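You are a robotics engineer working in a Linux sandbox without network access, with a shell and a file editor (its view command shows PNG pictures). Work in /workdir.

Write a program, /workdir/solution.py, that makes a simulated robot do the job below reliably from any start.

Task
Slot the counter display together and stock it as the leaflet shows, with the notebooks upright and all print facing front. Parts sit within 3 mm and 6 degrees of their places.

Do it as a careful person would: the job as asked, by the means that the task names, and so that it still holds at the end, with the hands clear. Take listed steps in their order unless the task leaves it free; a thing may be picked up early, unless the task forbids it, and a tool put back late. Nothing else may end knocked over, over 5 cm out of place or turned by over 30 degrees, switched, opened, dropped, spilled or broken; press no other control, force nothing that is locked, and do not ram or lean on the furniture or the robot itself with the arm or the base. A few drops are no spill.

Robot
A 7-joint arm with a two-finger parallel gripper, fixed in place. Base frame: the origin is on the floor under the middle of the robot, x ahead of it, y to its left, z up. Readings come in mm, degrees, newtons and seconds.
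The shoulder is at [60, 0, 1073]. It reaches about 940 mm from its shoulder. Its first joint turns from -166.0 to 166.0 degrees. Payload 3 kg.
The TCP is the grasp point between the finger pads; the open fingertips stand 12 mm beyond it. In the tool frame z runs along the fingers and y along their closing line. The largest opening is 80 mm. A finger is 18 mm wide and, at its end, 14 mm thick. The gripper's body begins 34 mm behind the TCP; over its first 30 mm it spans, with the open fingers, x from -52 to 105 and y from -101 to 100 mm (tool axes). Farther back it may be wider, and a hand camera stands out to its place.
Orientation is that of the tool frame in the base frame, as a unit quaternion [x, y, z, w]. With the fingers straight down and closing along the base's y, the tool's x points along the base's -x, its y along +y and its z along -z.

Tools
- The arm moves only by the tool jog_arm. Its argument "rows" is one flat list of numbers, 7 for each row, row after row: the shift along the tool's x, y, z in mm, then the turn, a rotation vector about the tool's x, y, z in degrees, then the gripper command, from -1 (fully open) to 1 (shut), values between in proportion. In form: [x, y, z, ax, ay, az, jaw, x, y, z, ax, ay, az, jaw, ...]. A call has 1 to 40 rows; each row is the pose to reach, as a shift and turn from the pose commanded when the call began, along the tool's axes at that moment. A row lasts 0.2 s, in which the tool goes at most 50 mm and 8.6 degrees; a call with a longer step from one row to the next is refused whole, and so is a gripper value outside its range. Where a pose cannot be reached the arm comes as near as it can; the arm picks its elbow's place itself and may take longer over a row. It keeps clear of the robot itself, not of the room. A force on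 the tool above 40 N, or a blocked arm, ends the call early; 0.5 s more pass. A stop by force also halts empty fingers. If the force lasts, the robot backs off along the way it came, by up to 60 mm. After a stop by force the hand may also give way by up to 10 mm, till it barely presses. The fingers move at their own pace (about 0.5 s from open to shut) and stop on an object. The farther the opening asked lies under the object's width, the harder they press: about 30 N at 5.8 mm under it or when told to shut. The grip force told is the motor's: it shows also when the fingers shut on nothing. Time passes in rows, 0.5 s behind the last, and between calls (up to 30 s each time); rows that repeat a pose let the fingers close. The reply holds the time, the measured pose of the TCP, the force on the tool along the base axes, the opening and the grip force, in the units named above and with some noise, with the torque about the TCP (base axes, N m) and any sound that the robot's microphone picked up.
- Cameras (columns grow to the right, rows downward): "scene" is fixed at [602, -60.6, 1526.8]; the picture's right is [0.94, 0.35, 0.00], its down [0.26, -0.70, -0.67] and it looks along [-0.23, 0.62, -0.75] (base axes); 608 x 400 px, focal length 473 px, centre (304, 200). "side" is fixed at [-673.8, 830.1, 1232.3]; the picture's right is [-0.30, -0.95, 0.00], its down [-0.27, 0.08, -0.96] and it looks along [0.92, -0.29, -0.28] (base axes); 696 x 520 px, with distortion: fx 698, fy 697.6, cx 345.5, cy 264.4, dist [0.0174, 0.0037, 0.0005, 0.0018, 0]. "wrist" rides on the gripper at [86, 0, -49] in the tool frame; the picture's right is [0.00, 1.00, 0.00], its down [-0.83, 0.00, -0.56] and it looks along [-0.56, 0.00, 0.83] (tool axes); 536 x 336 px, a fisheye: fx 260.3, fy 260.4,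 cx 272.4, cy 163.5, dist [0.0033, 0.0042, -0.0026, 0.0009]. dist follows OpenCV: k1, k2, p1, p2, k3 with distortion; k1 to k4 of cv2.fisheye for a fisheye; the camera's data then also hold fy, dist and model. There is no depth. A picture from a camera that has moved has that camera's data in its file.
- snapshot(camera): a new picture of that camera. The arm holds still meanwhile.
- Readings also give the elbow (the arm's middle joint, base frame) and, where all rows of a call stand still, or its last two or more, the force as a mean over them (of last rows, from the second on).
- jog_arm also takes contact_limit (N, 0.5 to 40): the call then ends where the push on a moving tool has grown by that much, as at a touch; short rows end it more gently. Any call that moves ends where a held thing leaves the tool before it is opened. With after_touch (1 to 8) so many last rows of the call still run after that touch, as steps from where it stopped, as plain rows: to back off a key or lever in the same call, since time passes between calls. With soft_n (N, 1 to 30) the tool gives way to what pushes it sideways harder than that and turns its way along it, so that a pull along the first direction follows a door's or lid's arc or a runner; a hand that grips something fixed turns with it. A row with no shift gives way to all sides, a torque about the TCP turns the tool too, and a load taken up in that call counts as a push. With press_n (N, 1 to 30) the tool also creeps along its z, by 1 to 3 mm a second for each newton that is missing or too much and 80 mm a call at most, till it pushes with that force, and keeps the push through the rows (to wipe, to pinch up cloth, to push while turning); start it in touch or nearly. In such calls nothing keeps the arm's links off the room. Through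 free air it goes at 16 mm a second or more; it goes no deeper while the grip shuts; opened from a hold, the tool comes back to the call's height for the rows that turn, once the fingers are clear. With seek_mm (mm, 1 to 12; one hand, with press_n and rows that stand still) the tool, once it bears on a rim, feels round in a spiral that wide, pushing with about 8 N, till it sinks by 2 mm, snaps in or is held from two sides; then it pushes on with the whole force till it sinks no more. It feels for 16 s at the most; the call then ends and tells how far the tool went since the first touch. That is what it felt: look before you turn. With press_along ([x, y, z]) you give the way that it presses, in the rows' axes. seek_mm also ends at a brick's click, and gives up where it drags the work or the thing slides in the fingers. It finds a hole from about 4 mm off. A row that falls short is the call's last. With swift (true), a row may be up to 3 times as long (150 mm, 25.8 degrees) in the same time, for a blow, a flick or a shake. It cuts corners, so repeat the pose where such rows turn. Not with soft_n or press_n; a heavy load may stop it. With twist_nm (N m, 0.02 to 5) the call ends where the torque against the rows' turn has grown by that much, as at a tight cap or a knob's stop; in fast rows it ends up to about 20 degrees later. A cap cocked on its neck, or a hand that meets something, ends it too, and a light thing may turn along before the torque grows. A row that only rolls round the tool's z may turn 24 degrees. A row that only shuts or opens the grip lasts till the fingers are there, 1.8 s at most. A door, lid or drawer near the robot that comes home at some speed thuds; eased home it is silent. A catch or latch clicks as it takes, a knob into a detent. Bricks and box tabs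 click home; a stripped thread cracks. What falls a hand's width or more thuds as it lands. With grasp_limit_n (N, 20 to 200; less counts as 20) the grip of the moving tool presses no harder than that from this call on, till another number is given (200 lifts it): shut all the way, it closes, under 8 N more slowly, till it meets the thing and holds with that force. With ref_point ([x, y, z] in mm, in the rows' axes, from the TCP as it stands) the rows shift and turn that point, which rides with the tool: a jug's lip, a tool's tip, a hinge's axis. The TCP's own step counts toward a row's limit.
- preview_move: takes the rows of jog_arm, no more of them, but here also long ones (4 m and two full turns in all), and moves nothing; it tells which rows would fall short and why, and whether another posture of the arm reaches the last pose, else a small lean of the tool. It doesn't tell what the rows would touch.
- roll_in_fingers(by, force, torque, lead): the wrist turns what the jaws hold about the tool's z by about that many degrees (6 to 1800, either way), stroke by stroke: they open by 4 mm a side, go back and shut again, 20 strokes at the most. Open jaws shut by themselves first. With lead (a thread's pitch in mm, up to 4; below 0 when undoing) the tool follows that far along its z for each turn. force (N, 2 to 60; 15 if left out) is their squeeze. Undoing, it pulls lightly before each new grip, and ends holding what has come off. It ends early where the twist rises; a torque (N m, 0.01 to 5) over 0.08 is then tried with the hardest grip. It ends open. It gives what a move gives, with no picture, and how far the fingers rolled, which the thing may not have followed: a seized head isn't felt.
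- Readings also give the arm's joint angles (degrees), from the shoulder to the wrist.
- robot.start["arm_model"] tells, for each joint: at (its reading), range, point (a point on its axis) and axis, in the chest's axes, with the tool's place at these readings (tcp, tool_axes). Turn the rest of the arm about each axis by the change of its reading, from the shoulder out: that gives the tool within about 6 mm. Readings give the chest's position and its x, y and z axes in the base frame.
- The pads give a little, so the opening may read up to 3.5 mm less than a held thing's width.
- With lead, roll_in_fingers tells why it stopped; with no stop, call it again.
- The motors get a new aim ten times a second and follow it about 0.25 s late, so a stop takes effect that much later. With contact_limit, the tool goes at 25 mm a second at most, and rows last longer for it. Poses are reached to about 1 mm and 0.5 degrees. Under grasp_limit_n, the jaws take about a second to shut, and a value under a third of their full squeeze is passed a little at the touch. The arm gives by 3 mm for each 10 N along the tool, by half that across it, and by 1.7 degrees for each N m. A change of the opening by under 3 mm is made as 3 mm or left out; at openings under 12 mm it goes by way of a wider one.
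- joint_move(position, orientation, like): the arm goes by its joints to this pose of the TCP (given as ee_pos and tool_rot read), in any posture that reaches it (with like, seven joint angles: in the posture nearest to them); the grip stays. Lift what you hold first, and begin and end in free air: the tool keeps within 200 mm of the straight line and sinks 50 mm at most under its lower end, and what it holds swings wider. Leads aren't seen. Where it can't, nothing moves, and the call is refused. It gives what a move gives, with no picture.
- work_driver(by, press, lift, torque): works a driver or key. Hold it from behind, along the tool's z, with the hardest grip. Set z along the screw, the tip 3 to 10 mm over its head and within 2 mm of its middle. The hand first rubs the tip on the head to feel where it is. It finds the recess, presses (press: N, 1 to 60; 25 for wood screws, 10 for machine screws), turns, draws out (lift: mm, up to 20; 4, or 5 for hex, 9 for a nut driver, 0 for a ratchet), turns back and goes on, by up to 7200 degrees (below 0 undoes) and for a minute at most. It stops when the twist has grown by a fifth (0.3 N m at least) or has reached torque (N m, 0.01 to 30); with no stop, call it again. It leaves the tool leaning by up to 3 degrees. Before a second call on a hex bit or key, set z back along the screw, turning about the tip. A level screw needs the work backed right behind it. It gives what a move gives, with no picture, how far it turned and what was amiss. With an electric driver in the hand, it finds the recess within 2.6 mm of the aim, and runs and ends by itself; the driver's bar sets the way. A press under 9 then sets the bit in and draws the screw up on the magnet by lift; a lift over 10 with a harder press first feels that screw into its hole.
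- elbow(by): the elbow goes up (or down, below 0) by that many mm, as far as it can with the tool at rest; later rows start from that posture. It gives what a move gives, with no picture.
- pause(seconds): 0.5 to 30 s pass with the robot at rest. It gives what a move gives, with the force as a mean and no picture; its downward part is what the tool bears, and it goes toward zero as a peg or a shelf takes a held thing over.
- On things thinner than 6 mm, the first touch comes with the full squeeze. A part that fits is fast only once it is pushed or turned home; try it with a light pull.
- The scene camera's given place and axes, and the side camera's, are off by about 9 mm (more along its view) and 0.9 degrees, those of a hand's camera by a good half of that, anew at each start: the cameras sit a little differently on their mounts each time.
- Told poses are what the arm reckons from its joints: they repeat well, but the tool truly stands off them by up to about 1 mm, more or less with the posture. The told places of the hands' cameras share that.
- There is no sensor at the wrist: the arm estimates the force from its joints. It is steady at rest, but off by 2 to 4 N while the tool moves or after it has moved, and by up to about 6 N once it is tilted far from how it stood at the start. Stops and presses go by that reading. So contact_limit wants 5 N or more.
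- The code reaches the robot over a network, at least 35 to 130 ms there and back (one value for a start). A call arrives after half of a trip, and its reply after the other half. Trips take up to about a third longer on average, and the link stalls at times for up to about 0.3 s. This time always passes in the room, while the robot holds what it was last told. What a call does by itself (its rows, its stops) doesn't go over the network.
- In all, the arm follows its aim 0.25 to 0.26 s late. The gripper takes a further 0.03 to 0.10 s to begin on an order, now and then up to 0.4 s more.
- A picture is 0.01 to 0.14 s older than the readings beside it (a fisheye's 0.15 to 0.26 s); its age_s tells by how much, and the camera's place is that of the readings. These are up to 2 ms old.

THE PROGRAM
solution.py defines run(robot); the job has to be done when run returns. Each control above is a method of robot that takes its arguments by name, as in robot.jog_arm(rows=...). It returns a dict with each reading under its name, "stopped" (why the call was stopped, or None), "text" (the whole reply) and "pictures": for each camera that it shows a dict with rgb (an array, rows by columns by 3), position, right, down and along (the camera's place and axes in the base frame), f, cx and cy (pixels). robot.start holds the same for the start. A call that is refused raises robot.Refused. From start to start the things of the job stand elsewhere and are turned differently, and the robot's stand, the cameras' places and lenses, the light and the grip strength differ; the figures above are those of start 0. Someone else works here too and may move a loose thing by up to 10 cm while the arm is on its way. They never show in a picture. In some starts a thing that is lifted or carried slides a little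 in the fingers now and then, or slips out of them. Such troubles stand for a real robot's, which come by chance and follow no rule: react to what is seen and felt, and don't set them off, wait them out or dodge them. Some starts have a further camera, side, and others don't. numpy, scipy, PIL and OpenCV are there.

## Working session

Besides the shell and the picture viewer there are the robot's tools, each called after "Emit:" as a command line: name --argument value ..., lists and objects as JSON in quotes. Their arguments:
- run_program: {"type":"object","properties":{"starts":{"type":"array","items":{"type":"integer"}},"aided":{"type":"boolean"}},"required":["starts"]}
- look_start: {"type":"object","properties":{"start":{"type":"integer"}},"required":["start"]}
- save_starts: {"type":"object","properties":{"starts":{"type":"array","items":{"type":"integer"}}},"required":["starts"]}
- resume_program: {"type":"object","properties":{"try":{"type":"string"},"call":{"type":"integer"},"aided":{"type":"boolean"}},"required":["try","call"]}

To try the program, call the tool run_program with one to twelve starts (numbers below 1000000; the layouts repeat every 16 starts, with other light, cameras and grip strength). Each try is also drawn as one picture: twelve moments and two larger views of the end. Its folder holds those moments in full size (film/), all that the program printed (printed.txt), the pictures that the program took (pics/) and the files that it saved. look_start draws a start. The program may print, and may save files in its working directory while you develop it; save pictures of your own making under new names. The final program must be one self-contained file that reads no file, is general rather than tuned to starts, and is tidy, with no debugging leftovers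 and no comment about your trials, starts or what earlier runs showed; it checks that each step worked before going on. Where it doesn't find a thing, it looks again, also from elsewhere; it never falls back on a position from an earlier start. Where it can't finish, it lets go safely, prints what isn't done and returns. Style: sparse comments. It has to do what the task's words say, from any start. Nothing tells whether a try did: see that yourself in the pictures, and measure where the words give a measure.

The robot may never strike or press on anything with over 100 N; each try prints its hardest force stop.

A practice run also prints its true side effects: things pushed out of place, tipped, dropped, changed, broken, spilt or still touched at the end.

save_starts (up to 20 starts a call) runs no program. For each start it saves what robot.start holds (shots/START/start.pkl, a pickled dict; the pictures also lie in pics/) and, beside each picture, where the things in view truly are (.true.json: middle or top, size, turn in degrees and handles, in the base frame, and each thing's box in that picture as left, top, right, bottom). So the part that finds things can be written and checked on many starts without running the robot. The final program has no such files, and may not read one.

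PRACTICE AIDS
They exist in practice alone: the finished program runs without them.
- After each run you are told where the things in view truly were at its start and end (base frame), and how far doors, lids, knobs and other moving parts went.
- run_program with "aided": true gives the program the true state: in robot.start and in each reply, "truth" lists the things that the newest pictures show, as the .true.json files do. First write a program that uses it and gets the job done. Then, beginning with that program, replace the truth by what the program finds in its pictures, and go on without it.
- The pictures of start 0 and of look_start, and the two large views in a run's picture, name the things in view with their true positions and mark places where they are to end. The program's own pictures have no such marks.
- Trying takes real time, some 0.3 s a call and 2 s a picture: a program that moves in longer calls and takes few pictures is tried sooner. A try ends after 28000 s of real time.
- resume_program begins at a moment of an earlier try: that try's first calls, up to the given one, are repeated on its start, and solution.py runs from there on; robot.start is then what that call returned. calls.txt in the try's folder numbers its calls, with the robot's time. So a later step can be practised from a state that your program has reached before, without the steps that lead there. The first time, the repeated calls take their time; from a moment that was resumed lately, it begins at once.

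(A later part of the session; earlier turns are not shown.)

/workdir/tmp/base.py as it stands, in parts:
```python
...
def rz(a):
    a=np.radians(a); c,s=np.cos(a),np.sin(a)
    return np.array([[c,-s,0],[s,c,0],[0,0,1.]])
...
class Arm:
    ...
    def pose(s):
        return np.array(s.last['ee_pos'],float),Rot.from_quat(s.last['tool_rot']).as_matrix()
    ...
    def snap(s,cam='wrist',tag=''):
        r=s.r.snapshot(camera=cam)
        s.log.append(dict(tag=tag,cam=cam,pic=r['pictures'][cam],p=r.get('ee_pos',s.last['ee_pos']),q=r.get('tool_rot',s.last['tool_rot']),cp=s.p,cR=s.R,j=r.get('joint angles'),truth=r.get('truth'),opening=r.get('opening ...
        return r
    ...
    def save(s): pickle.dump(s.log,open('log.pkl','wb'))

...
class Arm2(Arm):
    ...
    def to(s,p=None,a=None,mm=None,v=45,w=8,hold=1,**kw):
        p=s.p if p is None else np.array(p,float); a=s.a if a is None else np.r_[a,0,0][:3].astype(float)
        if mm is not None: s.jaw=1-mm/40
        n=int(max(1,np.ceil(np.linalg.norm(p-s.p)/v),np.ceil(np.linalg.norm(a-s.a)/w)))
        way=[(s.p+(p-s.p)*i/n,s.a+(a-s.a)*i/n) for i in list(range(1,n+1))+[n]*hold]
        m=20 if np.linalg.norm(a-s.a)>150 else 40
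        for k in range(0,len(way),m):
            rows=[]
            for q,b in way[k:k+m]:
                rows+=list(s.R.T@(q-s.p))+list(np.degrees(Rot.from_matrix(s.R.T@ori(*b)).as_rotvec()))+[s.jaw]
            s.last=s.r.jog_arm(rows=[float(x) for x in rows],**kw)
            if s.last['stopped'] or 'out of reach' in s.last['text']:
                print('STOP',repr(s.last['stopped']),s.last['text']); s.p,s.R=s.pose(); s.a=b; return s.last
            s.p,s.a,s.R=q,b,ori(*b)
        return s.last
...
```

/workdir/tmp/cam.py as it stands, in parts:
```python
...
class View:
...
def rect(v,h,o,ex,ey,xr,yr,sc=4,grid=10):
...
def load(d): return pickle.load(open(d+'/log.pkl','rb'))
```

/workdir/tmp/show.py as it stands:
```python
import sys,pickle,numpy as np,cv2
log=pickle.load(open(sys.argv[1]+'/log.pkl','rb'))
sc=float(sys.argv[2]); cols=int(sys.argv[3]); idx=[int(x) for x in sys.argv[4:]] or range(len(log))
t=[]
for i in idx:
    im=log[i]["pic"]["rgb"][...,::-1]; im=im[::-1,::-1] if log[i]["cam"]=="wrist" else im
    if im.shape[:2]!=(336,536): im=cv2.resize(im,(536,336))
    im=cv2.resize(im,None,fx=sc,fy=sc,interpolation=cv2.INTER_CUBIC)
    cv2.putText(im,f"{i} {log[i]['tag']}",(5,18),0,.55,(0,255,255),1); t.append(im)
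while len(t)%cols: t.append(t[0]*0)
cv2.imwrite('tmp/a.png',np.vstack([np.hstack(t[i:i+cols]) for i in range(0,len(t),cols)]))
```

Emit:
run_program --starts '[1]' --aided true

```text
start 1: the program ran to its end; ended at 190 s after 114 calls; force stops 3, the hardest at 150 N; side effects: none; picture: runs/005_start1/film.png
truly, at the start (base frame, mm): display plinth middle [445.0, 381.0, 766.0], turned 32.0 degrees; side board middle [495.0, 183.0, 807.0], turned -54.0 degrees; side board middle [563.0, 89.0, 807.0], turned -54.0 degrees; low cross board middle [119.0, 580.0, 772.0], turned -56.0 degrees; medium cross board middle [165.0, 611.0, 785.0], turned -56.0 degrees; tall cross board middle [215.0, 645.0, 798.0], turned -56.0 degrees; divider middle [573.0, 168.0, 800.0], turned -54.0 degrees; display notebook middle [708.0, 195.0, 811.0], turned -54.0 degrees; display notebook middle [589.0, 250.0, 811.0], turned -54.0 degrees; display notebook middle [655.0, 157.0, 811.0], turned -54.0 degrees; display notebook middle [642.0, 288.0, 811.0], turned -54.0 degrees; header sign middle [265.0, 679.0, 870.0], turned -56.0 degrees; board holder middle [194.0, 631.0, 760.0], turned -56.0 degrees
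truly, at the end (base frame, mm): display plinth middle [445.0, 381.0, 766.0], turned 32.0 degrees; side board middle [495.0, 183.0, 807.0], turned -54.0 degrees; side board middle [563.0, 89.0, 807.0], turned -54.0 degrees; low cross board middle [118.0, 580.0, 772.0], turned -56.0 degrees; medium cross board middle [164.0, 611.0, 785.0], turned -56.0 degrees; tall cross board middle [214.0, 644.0, 798.0], turned -56.0 degrees; divider middle [573.0, 168.0, 800.0], turned -54.0 degrees; display notebook middle [708.0, 195.0, 811.0], turned -54.0 degrees; display notebook middle [589.0, 250.0, 811.0], turned -54.0 degrees; display notebook middle [655.0, 157.0, 811.0], turned -54.0 degrees; display notebook middle [642.0, 288.0, 811.0], turned -54.0 degrees; header sign middle [361.0, 744.0, 816.0], turned -56.0 degrees; board holder middle [193.0, 630.0, 760.0], turned -56.0 degrees
55.0, -43.1]
elbow: [148.0, 189.9, 1324.0]
joints allow a turn about the tool's z of: [170.0, -190.0]
chest position: [0.1, -0.1, 1073.1]
chest axes: [[1.0, 0.0, 0.0], [0.0, 1.0, 0.0], [0.0, 0.0, 1.0]]
stops so far: 3, the hardest at 150 N
stopped in row 4: the force on the tool passed its limit at 150 N (the readings are from after the stop); the commanded pose is now the measured one
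STOP "stopped in row 3: the force on the tool changed by as much as was asked; the commanded pose now lies on the row's line, as far along as the tool got" t: 159.0
ee_pos: [227.4, 629.5, 957.4]
tool_rot: [0.883, -0.47, 0.001, -0.005]
wrist_force: [1.4, 0.4, 4.1]
ft_torque: [0.16, 0.0, 0.1]
opening: 0.0
grasp_force: 0.2
joint angles: [57.8, 25.4, 19.5, 102.5, -10.5, 53.2, -42.2]
elbow: [147.1, 189.0, 1325.0]
joints allow a turn about the tool's z of: [170.0, -190.0]
chest position: [0.0, -0.2, 1073.1]
chest axes: [[1.0, 0.0, 0.0], [0.0, 1.0, 0.0001], [0.0, -0.0001, 1.0]]
stops so far: 3, the hardest at 150 N
stopped in row 3: the force on the tool changed by as much as was asked; the commanded pose now lies on the row's line, as far along as the tool got
back [0. 0. 0.] F [1.4, 0.4, 4.1] open 0.0 0.2 [57.8, 25.4, 19.5, 102.5, -10.5, 53.2, -42.2]
hdr at [ 0.1  0.1 -1.5] F [1.5, 0.1, 1.3] open 24.0 0.0 [54.3, 30.4, 19.8, 90.6, -10.9, 61.7, -47.1]
shut [ 0.2  0.1 -1.3] F [1.9, 0.3, 1.3] open 4.1 24.7 [54.3, 30.3, 19.8, 90.7, -11.0, 61.6, -47.0]
lift [ 0.3 -0.3 -1.5] F [1.7, 1.0, -2.1] open 4.1 25.2 [54.0, 28.3, 20.5, 87.9, -10.1, 66.5, -47.6]
show [1.7 2.8 5. ] F [1.7, 0.5, 0.8] open 4.1 24.8 [7.4, -16.6, -1.7, 106.7, -10.8, 87.9, -15.6]
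STOP "stopped in row 4: the force on the tool changed by as much as was asked; the commanded pose now lies on the row's line, as far along as the tool got" t: 186.7
ee_pos: [288.0, 645.7, 1014.9]
tool_rot: [0.883, -0.47, -0.002, 0.007]
wrist_force: [0.2, 0.1, 1.0]
ft_torque: [-0.05, 0.01, -0.01]
opening: 4.1
grasp_force: 25.0
joint angles: [43.4, 31.5, 34.1, 88.1, -18.2, 66.9, -43.0]
elbow: [190.9, 187.2, 1307.1]
joints allow a turn about the tool's z of: [170.0, -180.0]
chest position: [0.0, -0.1, 1073.1]
chest axes: [[1.0, 0.0, 0.0], [0.0, 1.0, 0.0], [0.0, 0.0, 1.0]]
stops so far: 3, the hardest at 150 N
stopped in row 4: the force on the tool changed by as much as was asked; the commanded pose now lies on the row's line, as far along as the tool got
back [0. 0. 0.] F [0.2, 0.1, 1.0] open 4.1 25.0 [43.4, 31.5, 34.1, 88.1, -18.2, 66.9, -43.0]
```

```bash
cd /workdir; grep -v -E '^(chest|elbow|joints allow|ft_torque|stops so|tool_rot|grasp_force|opening|stopped in)' runs/005_start1/printed.txt | cut -c1-170 | head -90; python3 tmp/show.py runs/005_start1 1.1 3 0 3 4 7 10 13 16 19 22
```

```text
[ 528.109    4.392 1125.929] 21.531512117550562
shut [ 0.7 -0.6  0.3] F [1.5, 0.3, -0.4] open 0.0 19.9 [48.4, -22.0, -42.7, 127.0, -15.6, 70.4, -8.2]
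side at [-0.1  0.1  0.2] F [0.7, 1.2, -0.4] open 24.0 0.0 [37.5, 11.4, -16.1, 141.9, 7.1, 27.3, 69.3]
shut [-0.1  0.1  0.3] F [0.7, 1.3, -0.3] open 4.1 25.0 [37.5, 11.4, -16.1, 142.0, 7.1, 27.2, 69.3]
lift [-0.2 -0.   0.2] F [0.8, 1.2, 0.0] open 4.1 24.8 [38.0, 5.4, -17.3, 141.8, 3.1, 33.1, 72.2]
show [ 0.4 -0.4 -0.2] F [0.8, 0.7, -0.4] open 4.1 25.2 [42.3, -23.8, -27.2, 124.5, -36.6, 77.3, 3.7]
back [ 0.3 -0.4  0.2] F [1.9, 1.9, 2.0] open 4.1 25.0 [40.9, 11.6, -19.4, 142.0, 8.5, 27.2, 68.4]
div at [ 0.5 -0.1  0.2] F [1.0, 1.4, 2.1] open 24.0 0.1 [37.6, 22.0, -20.2, 128.1, 14.3, 31.8, 60.7]
shut [ 0.5 -0.1  0.3] F [1.1, 1.5, 2.2] open 4.1 25.1 [37.6, 22.0, -20.2, 128.1, 14.3, 31.8, 60.7]
lift [ 0.1 -0.9  0.3] F [0.0, 0.5, 0.8] open 4.1 24.8 [39.0, 16.8, -22.1, 128.3, 10.6, 36.5, 63.2]
show [-0.  -0.4  0.1] F [1.9, 0.0, -0.1] open 4.1 25.5 [46.1, -24.4, -30.2, 124.1, -37.8, 78.7, 4.7]
back [ 0.7 -0.1  0.4] F [0.6, -1.2, 0.2] open 4.1 25.2 [41.9, 22.7, -24.3, 127.9, 17.2, 32.4, 58.6]
book at [ 0.2 -0.8 -0.1] F [0.7, 0.4, 2.0] open 24.0 0.0 [46.6, 25.1, -21.5, 119.5, 14.6, 37.9, 69.3]
shut [ 0.2 -0.7  0.1] F [0.7, 0.8, 2.2] open 8.2 25.0 [46.7, 25.1, -21.5, 119.5, 14.6, 37.9, 69.3]
lift [-0.2  0.  -0.2] F [1.6, 0.1, -0.6] open 8.2 25.2 [47.8, 20.5, -23.0, 119.3, 11.7, 42.3, 71.3]
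show [ 0.2 -0.9  0.3] F [0.1, 0.0, 0.5] open 8.2 25.3 [54.3, -26.9, -36.4, 123.8, -41.1, 80.8, 7.0]
back [ 0.2 -0.2  0.1] F [2.6, 0.6, -0.5] open 8.2 24.6 [53.4, 26.5, -28.4, 119.2, 19.8, 38.8, 65.9]
low at [ 0.3 -0.8 -0.1] F [-0.2, 0.1, 1.3] open 24.2 0.1 [90.0, 30.7, -6.6, 122.4, 7.5, 27.4, -46.4]
shut [ 0.4 -0.7 -0.1] F [0.4, 0.6, 1.4] open 3.4 25.4 [90.0, 30.7, -6.7, 122.4, 7.5, 27.4, -46.4]
lift [ 0.1 -1.1 -0.3] F [1.5, -0.2, 0.3] open 3.4 24.7 [90.3, 25.4, -7.1, 123.4, 5.9, 31.7, -45.2]
show [ 0.5 -1.2  0.1] F [1.9, -0.4, 0.9] open 3.4 25.0 [35.6, -22.2, -22.9, 128.5, -35.2, 72.0, 3.7]
back [-0.1 -0.6 -0.1] F [3.0, 1.8, 1.3] open 3.4 25.2 [80.1, 30.5, 2.6, 122.6, -3.3, 26.9, -38.8]
STOP 'stopped in row 5: the force on the tool passed its limit at 46 N (the readings are from after the stop); the commanded pose is now the measured one' t: 138.3
ee_pos: [226.1, 629.0, 957.5]
wrist_force: [1.1, 0.4, 3.4]
joint angles: [73.8, 24.1, 1.6, 102.7, -1.2, 52.8, -48.0]
STOP "stopped in row 2: the force on the tool changed by as much as was asked; the commanded pose now lies on the row's line, as far along as the tool got" t: 139.5
ee_pos: [226.3, 629.5, 957.5]
wrist_force: [0.2, 2.0, 3.0]
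joint angles: [73.6, 24.1, 1.9, 102.7, -1.1, 52.7, -48.0]
tall at [0. 0. 0.] F [0.2, 2.0, 3.0] open 24.5 0.1 [73.6, 24.1, 1.9, 102.7, -1.1, 52.7, -48.0]
shut [-0.6 -0.6  0.8] F [2.0, -0.4, 3.9] open 0.0 17.2 [73.5, 24.5, 1.9, 101.7, -1.1, 54.3, -47.9]
STOP 'stopped in row 5: the force on the tool passed its limit at 48 N (the readings are from after the stop); the commanded pose is now the measured one' t: 142.5
ee_pos: [229.2, 634.1, 953.9]
wrist_force: [2.8, -1.5, 4.6]
joint angles: [74.3, 23.9, 1.4, 104.5, -4.3, 48.0, -45.4]
lift [0. 0. 0.] F [2.8, -1.5, 4.6] open 0.0 0.0 [74.3, 23.9, 1.4, 104.5, -4.3, 48.0, -45.4]
show [ 5.2  1.  -1. ] F [1.7, 0.5, 1.1] open 0.0 0.1 [18.8, -19.4, -7.9, 125.1, -28.8, 72.6, -2.2]
STOP 'stopped in row 4: the force on the tool passed its limit at 150 N (the readings are from after the stop); the commanded pose is now the measured one' t: 157.7
ee_pos: [226.5, 629.1, 958.7]
wrist_force: [1.5, 2.9, 2.6]
joint angles: [57.5, 25.8, 19.8, 101.5, -9.4, 55.0, -43.1]
STOP "stopped in row 3: the force on the tool changed by as much as was asked; the commanded pose now lies on the row's line, as far along as the tool got" t: 159.0
ee_pos: [227.4, 629.5, 957.4]
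wrist_force: [1.4, 0.4, 4.1]
joint angles: [57.8, 25.4, 19.5, 102.5, -10.5, 53.2, -42.2]
back [0. 0. 0.] F [1.4, 0.4, 4.1] open 0.0 0.2 [57.8, 25.4, 19.5, 102.5, -10.5, 53.2, -42.2]
hdr at [ 0.1  0.1 -1.5] F [1.5, 0.1, 1.3] open 24.0 0.0 [54.3, 30.4, 19.8, 90.6, -10.9, 61.7, -47.1]
shut [ 0.2  0.1 -1.3] F [1.9, 0.3, 1.3] open 4.1 24.7 [54.3, 30.3, 19.8, 90.7, -11.0, 61.6, -47.0]
lift [ 0.3 -0.3 -1.5] F [1.7, 1.0, -2.1] open 4.1 25.2 [54.0, 28.3, 20.5, 87.9, -10.1, 66.5, -47.6]
show [1.7 2.8 5. ] F [1.7, 0.5, 0.8] open 4.1 24.8 [7.4, -16.6, -1.7, 106.7, -10.8, 87.9, -15.6]
STOP "stopped in row 4: the force on the tool changed by as much as was asked; the commanded pose now lies on the row's line, as far along as the tool got" t: 186.7
ee_pos: [288.0, 645.7, 1014.9]
wrist_force: [0.2, 0.1, 1.0]
joint angles: [43.4, 31.5, 34.1, 88.1, -18.2, 66.9, -43.0]
back [0. 0. 0.] F [0.2, 0.1, 1.0] open 4.1 25.0 [43.4, 31.5, 34.1, 88.1, -18.2, 66.9, -43.0]
```

View /workdir/tmp/a.png

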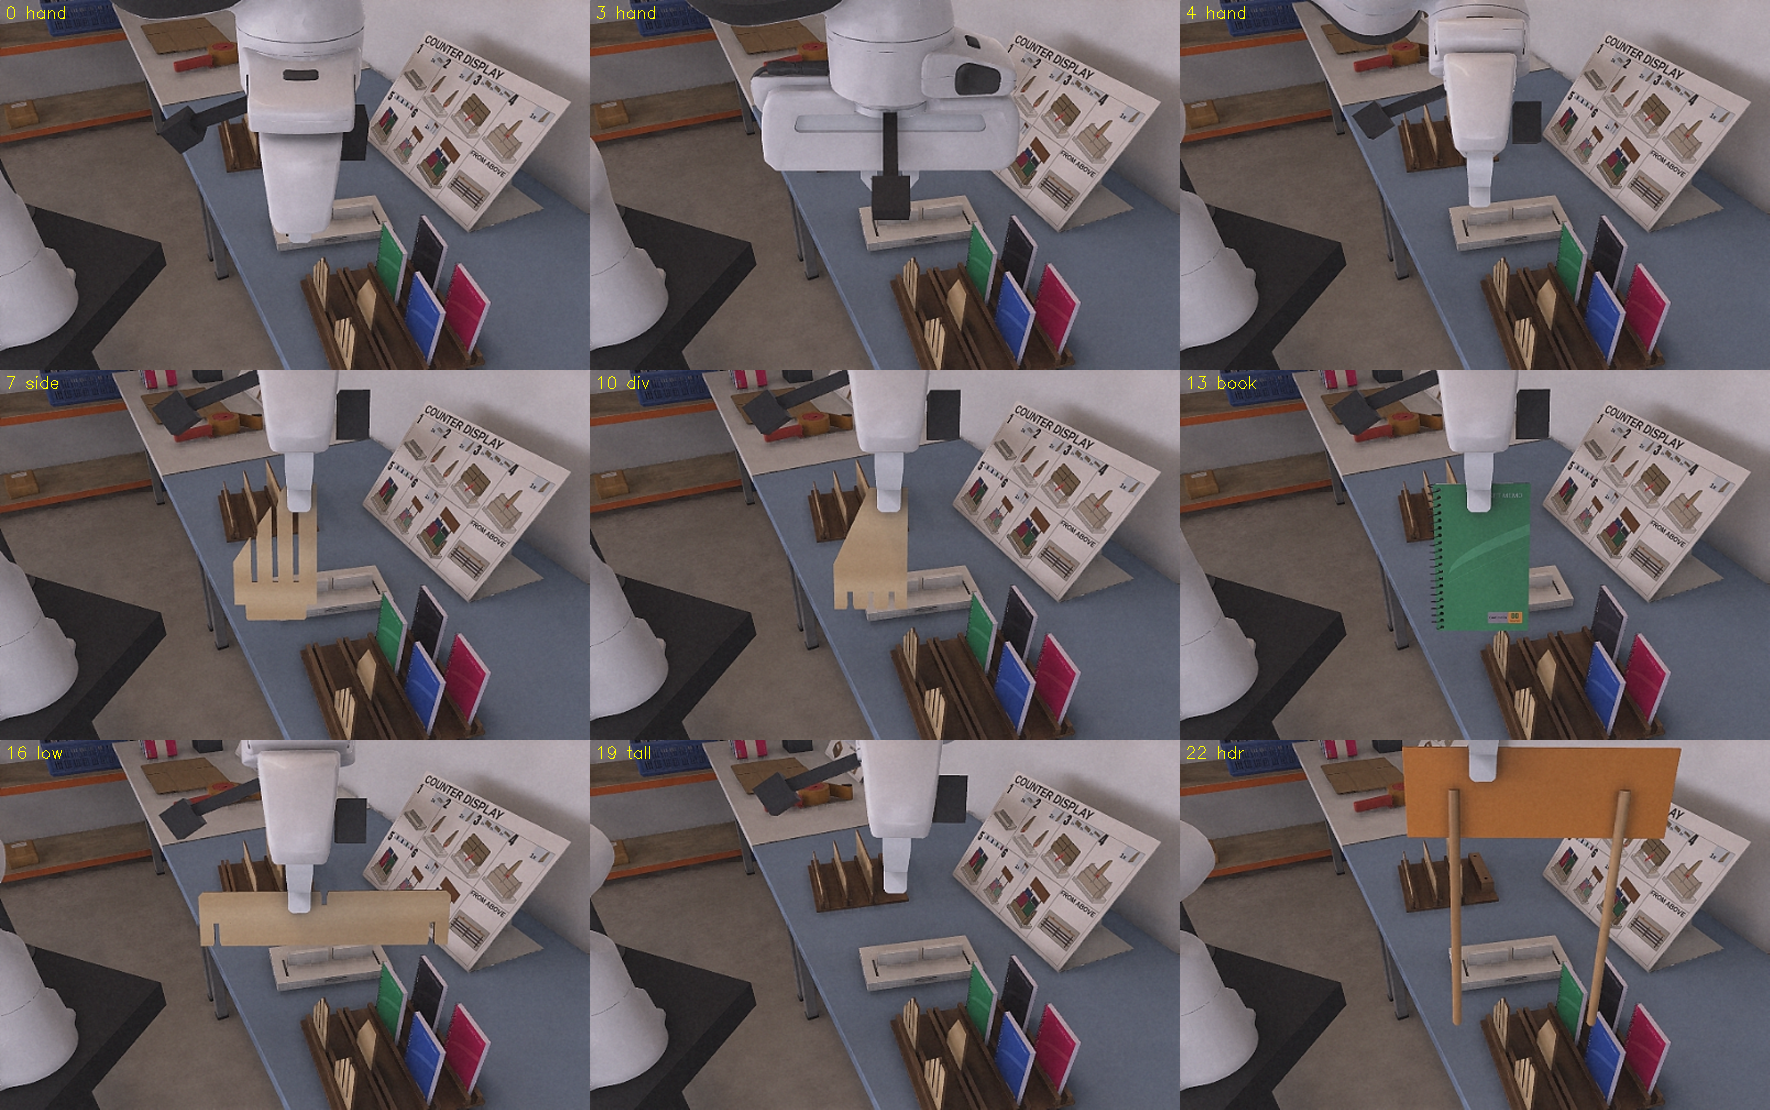

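```bash
cd /workdir; python3 tmp/show.py runs/005_start1 1.1 3 2 5 6 8 9 11 12 14 15 17 21 23
```

```text
(no output)
```

View /workdir/tmp/a.png

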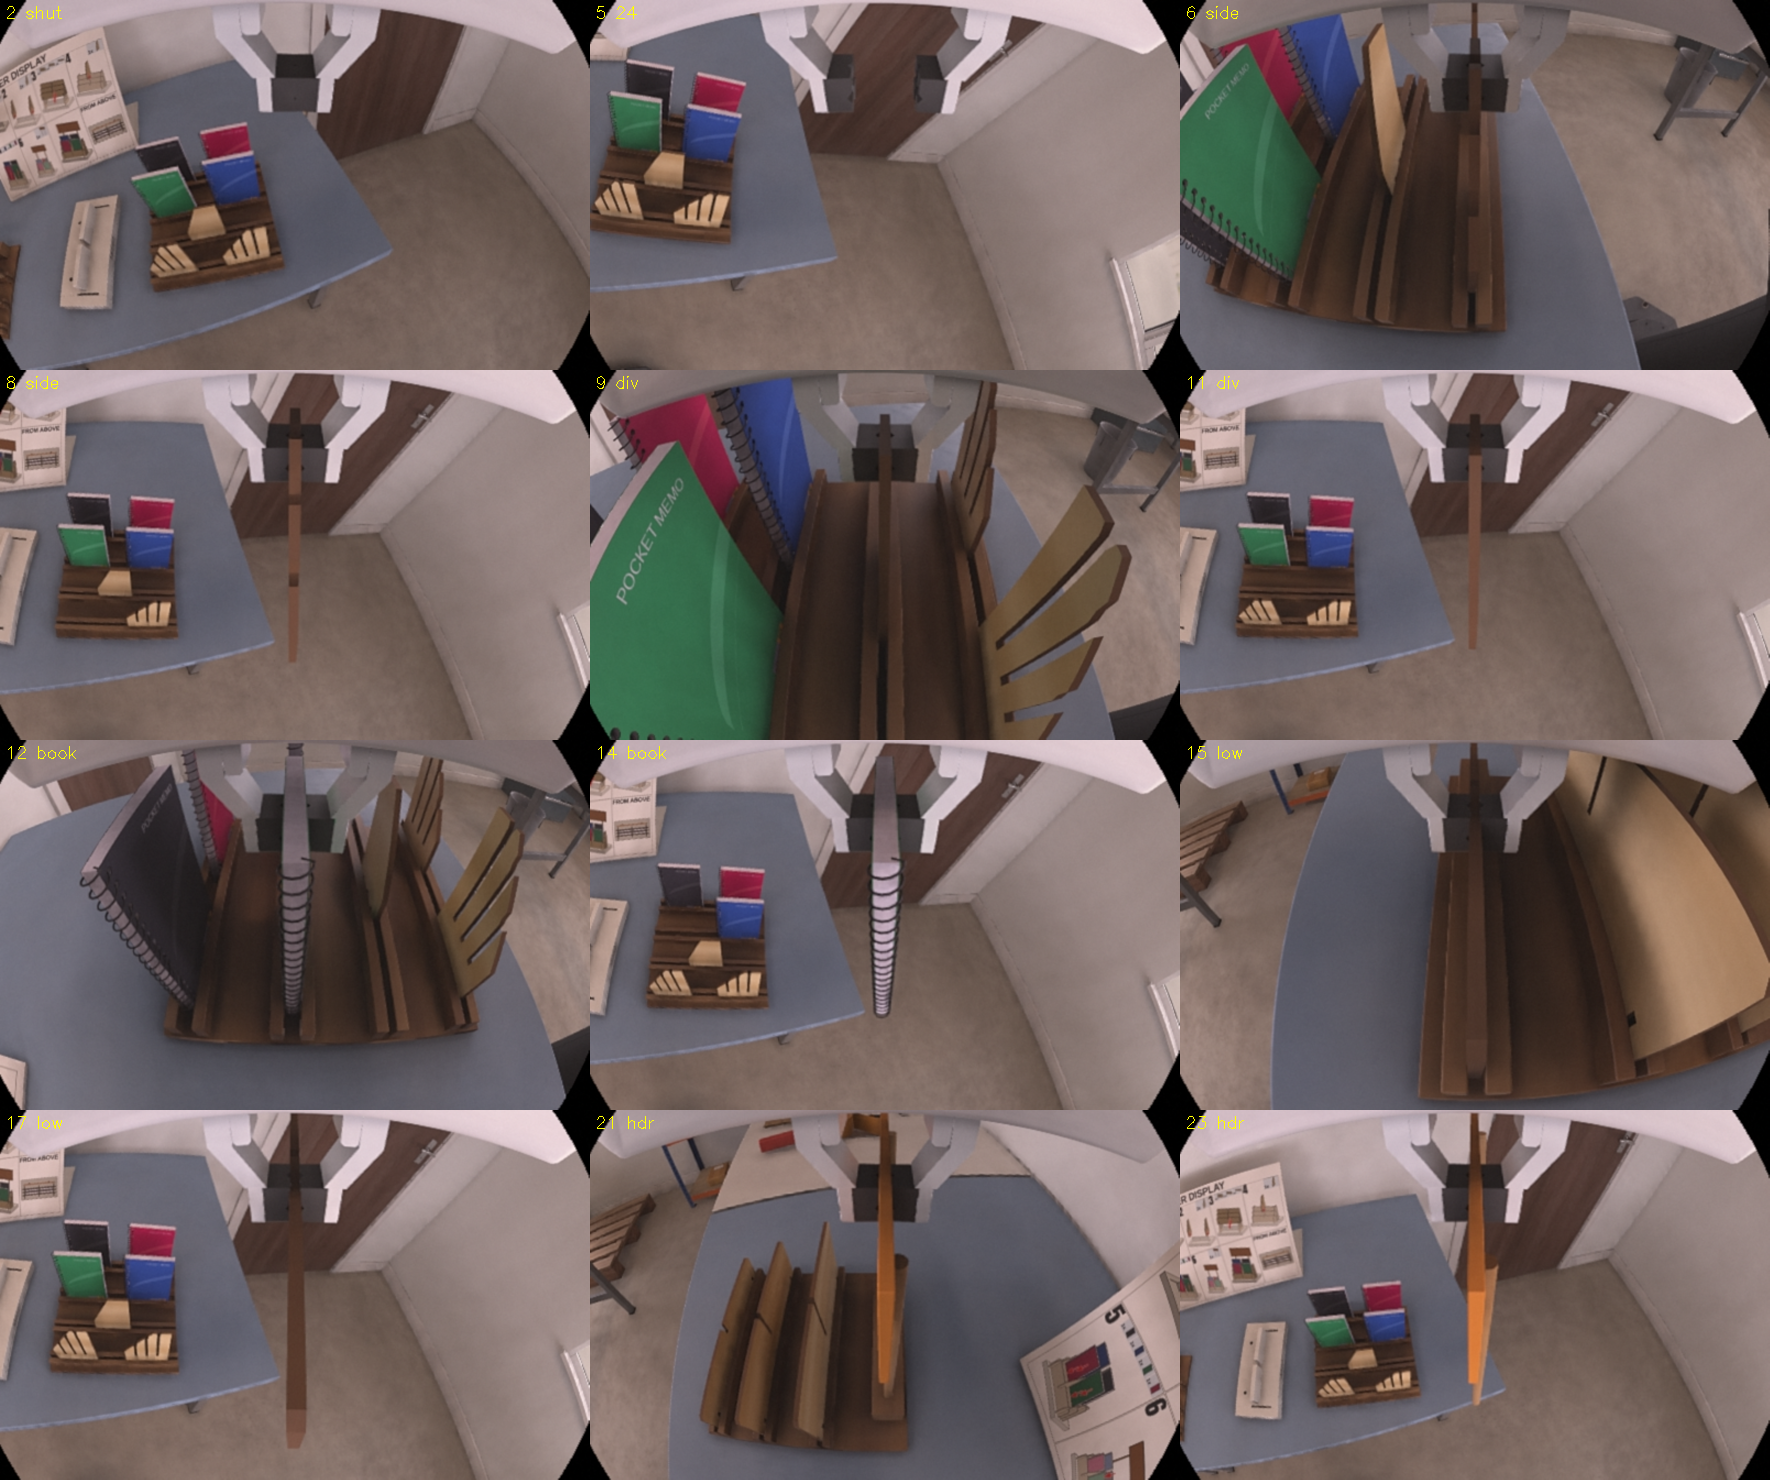

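```bash
cd /workdir/tmp; cat > c.py <<'E'
from cam import *
L=load('../runs/005_start1')
def held(i,xr,zr,sc,sh=(0,0)):
    e=L[i]; R=Rot.from_quat(e['q']).as_matrix(); v=View(e['pic'])
    return rect(v,np.r_[sh[0],sh[1],0,0,0,0],np.array(e['p']),-R[:,0],-R[:,2],xr,zr,sc)
a=np.hstack([held(7,(-70,30),(-125,25),5),held(10,(-70,30),(-125,25),5),held(13,(-60,60),(-125,25),5)])
b=held(16,(-100,140),(-50,20),5); 
c=np.hstack([held(22,(-70,150),(-255,15),2.5),held(4,(-120,70),(-60,210),2.5)])
W=a.shape[1]
cv2.imwrite('a.png',np.vstack([np.pad(x,((0,0),(0,W-x.shape[1]),(0,0))) for x in (a,b,c)]))
E
python3 c.py
```

```text
(no output)
```

View /workdir/tmp/a.png

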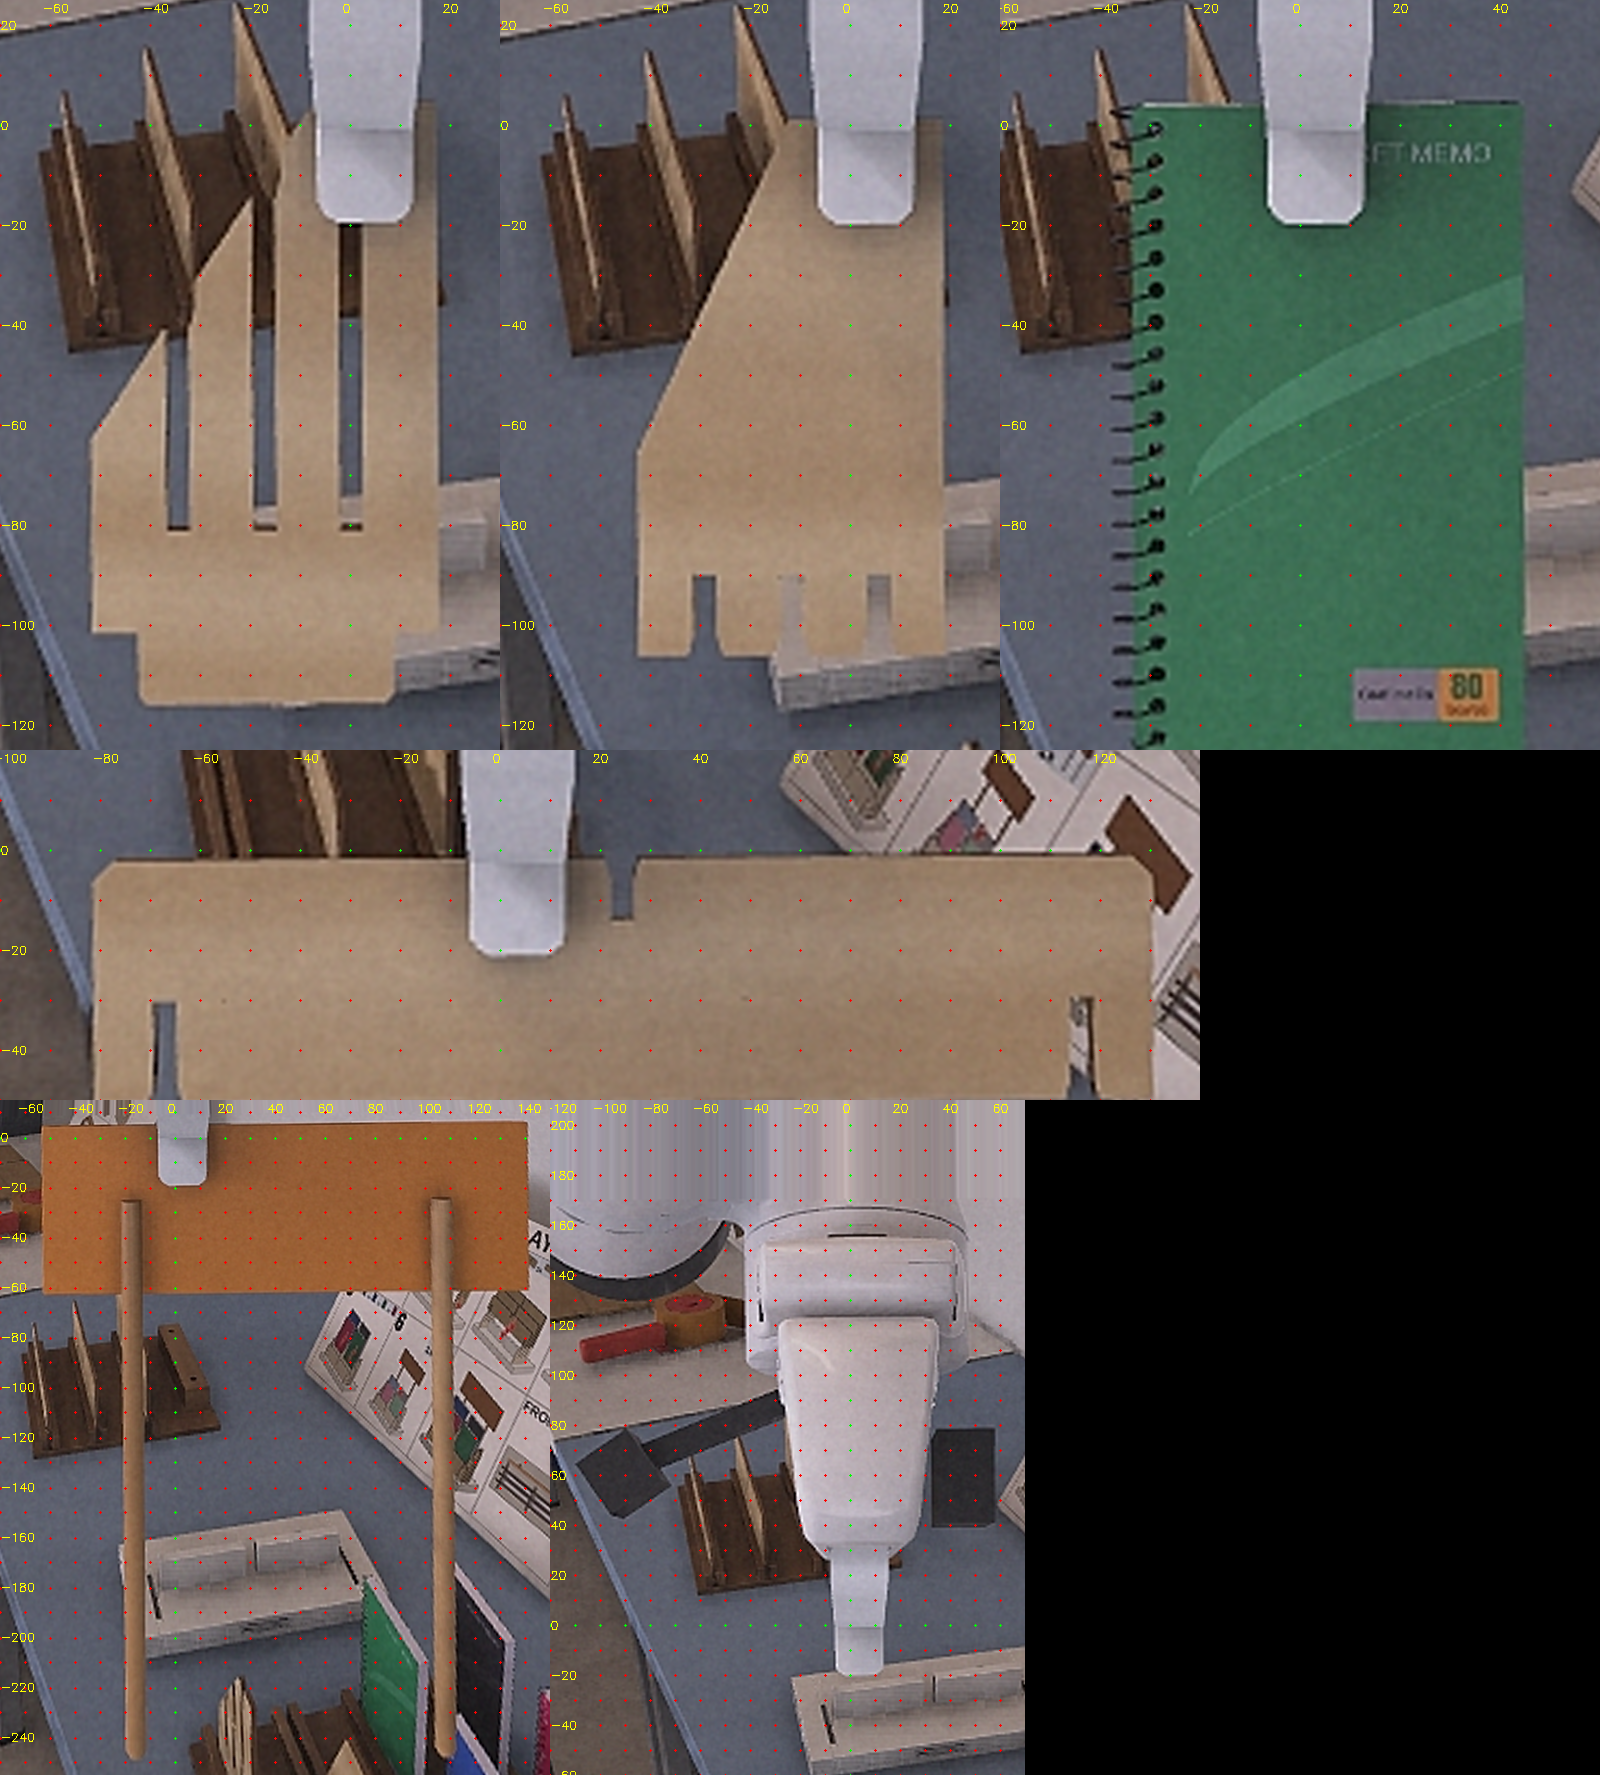

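```bash
cd /workdir; cat tmp/base.py > solution.py; cat >> solution.py <<'E'
def run(robot):
    a=Arm2(robot)
    T={}
    def upd(r,tag,skip=None):
        for t in r['truth']['things'] if isinstance(r['truth'],dict) else r['truth']:
            c=np.array(t['centre']); ks=[k for k in T if k[0]==t['name']]
            if not ks or (tag=='start' and min(np.linalg.norm(T[k][0]-c) for k in ks)>5): T[(t['name'],len(ks))]=(c,t['yaw']); continue
            if skip and t['name']==skip[0] and c[2]>T[skip][0][2]+30:
                p,R=a.pose(); print('   held',tag,t['name'],np.round(R.T@(c-p),1),t['tilt'],'open',a.last['opening']); continue
            k=min(ks,key=lambda k:np.linalg.norm(T[k][0]-c))
            if np.linalg.norm(T[k][0]-c)>2.5: print('   MOVED',tag,'t',a.last['t'],k,T[k],'->',c,t['yaw'],t['tilt'],t['size'])
            T[k]=(c,t['yaw'])
    upd(robot.start,'start')
    az=lambda c:np.degrees(np.arctan2(c[1],c[0]-60))
    def near(y,c): return y+180*np.round((az(c)+45-y)/180)
    def ov(c,tag):
        z=az(c); r=np.hypot(c[0]-60,c[1])-90
        a.to([60+r*np.cos(np.radians(z)),r*np.sin(np.radians(z)),1110],[z,-10]); upd(a.snap('wrist',tag),tag)
    a.to(np.r_[a.p[:2],1110])
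    P=('display plinth',0)
    ov(T[('medium cross board',0)][0],'ovB'); ov(T[('divider',0)][0],'ovK'); ov(T[P][0],'ovP')
    books=sorted([k for k in T if k[0]=='display notebook'],key=lambda k:np.hypot(*T[k][0][:2]))[:2]
    for k,gx,gz in [(('side board',0),20,856),(('side board',1),20,856),(('low cross board',0),0,792),(('medium cross board',0),0,814),(('divider',0),15,846),(books[0],0,866),(books[1],0,866)]:
        c,y=T[k]; yaw=near(y,c); print(k,'t',a.last['t'])
        a.to(np.r_[c[:2],1120],yaw,mm=24); upd(a.snap('wrist','above'),'above')
        c,y=T[k]; yaw=near(y,c); g=np.r_[c[:2],gz]+rz(y)@[gx,0,0]
        a.to(np.r_[g[:2],1120],yaw)
        a.to(g+[0,0,120]); upd(a.snap('wrist','pre'),'pre')
        if np.linalg.norm(T[k][0]-c)>2.5: continue
        a.to(g+[0,0,30],v=20)
        if a.to(g,v=10,contact_limit=8)['stopped']: break
        a.to(mm=0,hold=3); upd(a.snap('wrist','grip'),'grip')
        if a.to(g+[0,0,40],v=10)['stopped']: break
        upd(a.snap('wrist','lift'),'lift',k)
        if a.to(np.r_[g[:2],1120])['stopped']: break
        c=T[P][0]
        if a.to(np.r_[c[:2],1120],near(T[P][1],c))['stopped']: break
        if a.to(np.r_[c[:2],960])['stopped']: break
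        upd(a.snap('wrist','hover'),'hover',k)
        if a.to(np.r_[c[:2],1120])['stopped']: break
        if a.to(np.r_[g[:2],1120],yaw)['stopped']: break
        if a.to(g+[0,0,40])['stopped']: break
        upd(a.snap('wrist','back'),'back',k)
        a.to(g,v=5,contact_limit=10)
        a.to(mm=24,hold=3); a.to(np.r_[g[:2],1120])
    upd(a.snap('scene','end'),'end')
    e=a.last['elbow']; r=robot.elbow(by=100); print('elbow',e,r['elbow'],a.last['joint angles'],r['joint angles'])
    a.save()
E
sed -i "s/print('STOP',repr(s.last\['stopped'\]),s.last\['text'\])/print('STOP',s.last['t'],repr(s.last['stopped']),s.last['ee_pos'],s.last['opening'],[l for l in s.last['text'].split(chr(10)) if 'reach' in l or 'sound' in l or 'hear' in l])/" solution.py tmp/base.py
```

```text
(no output)
```

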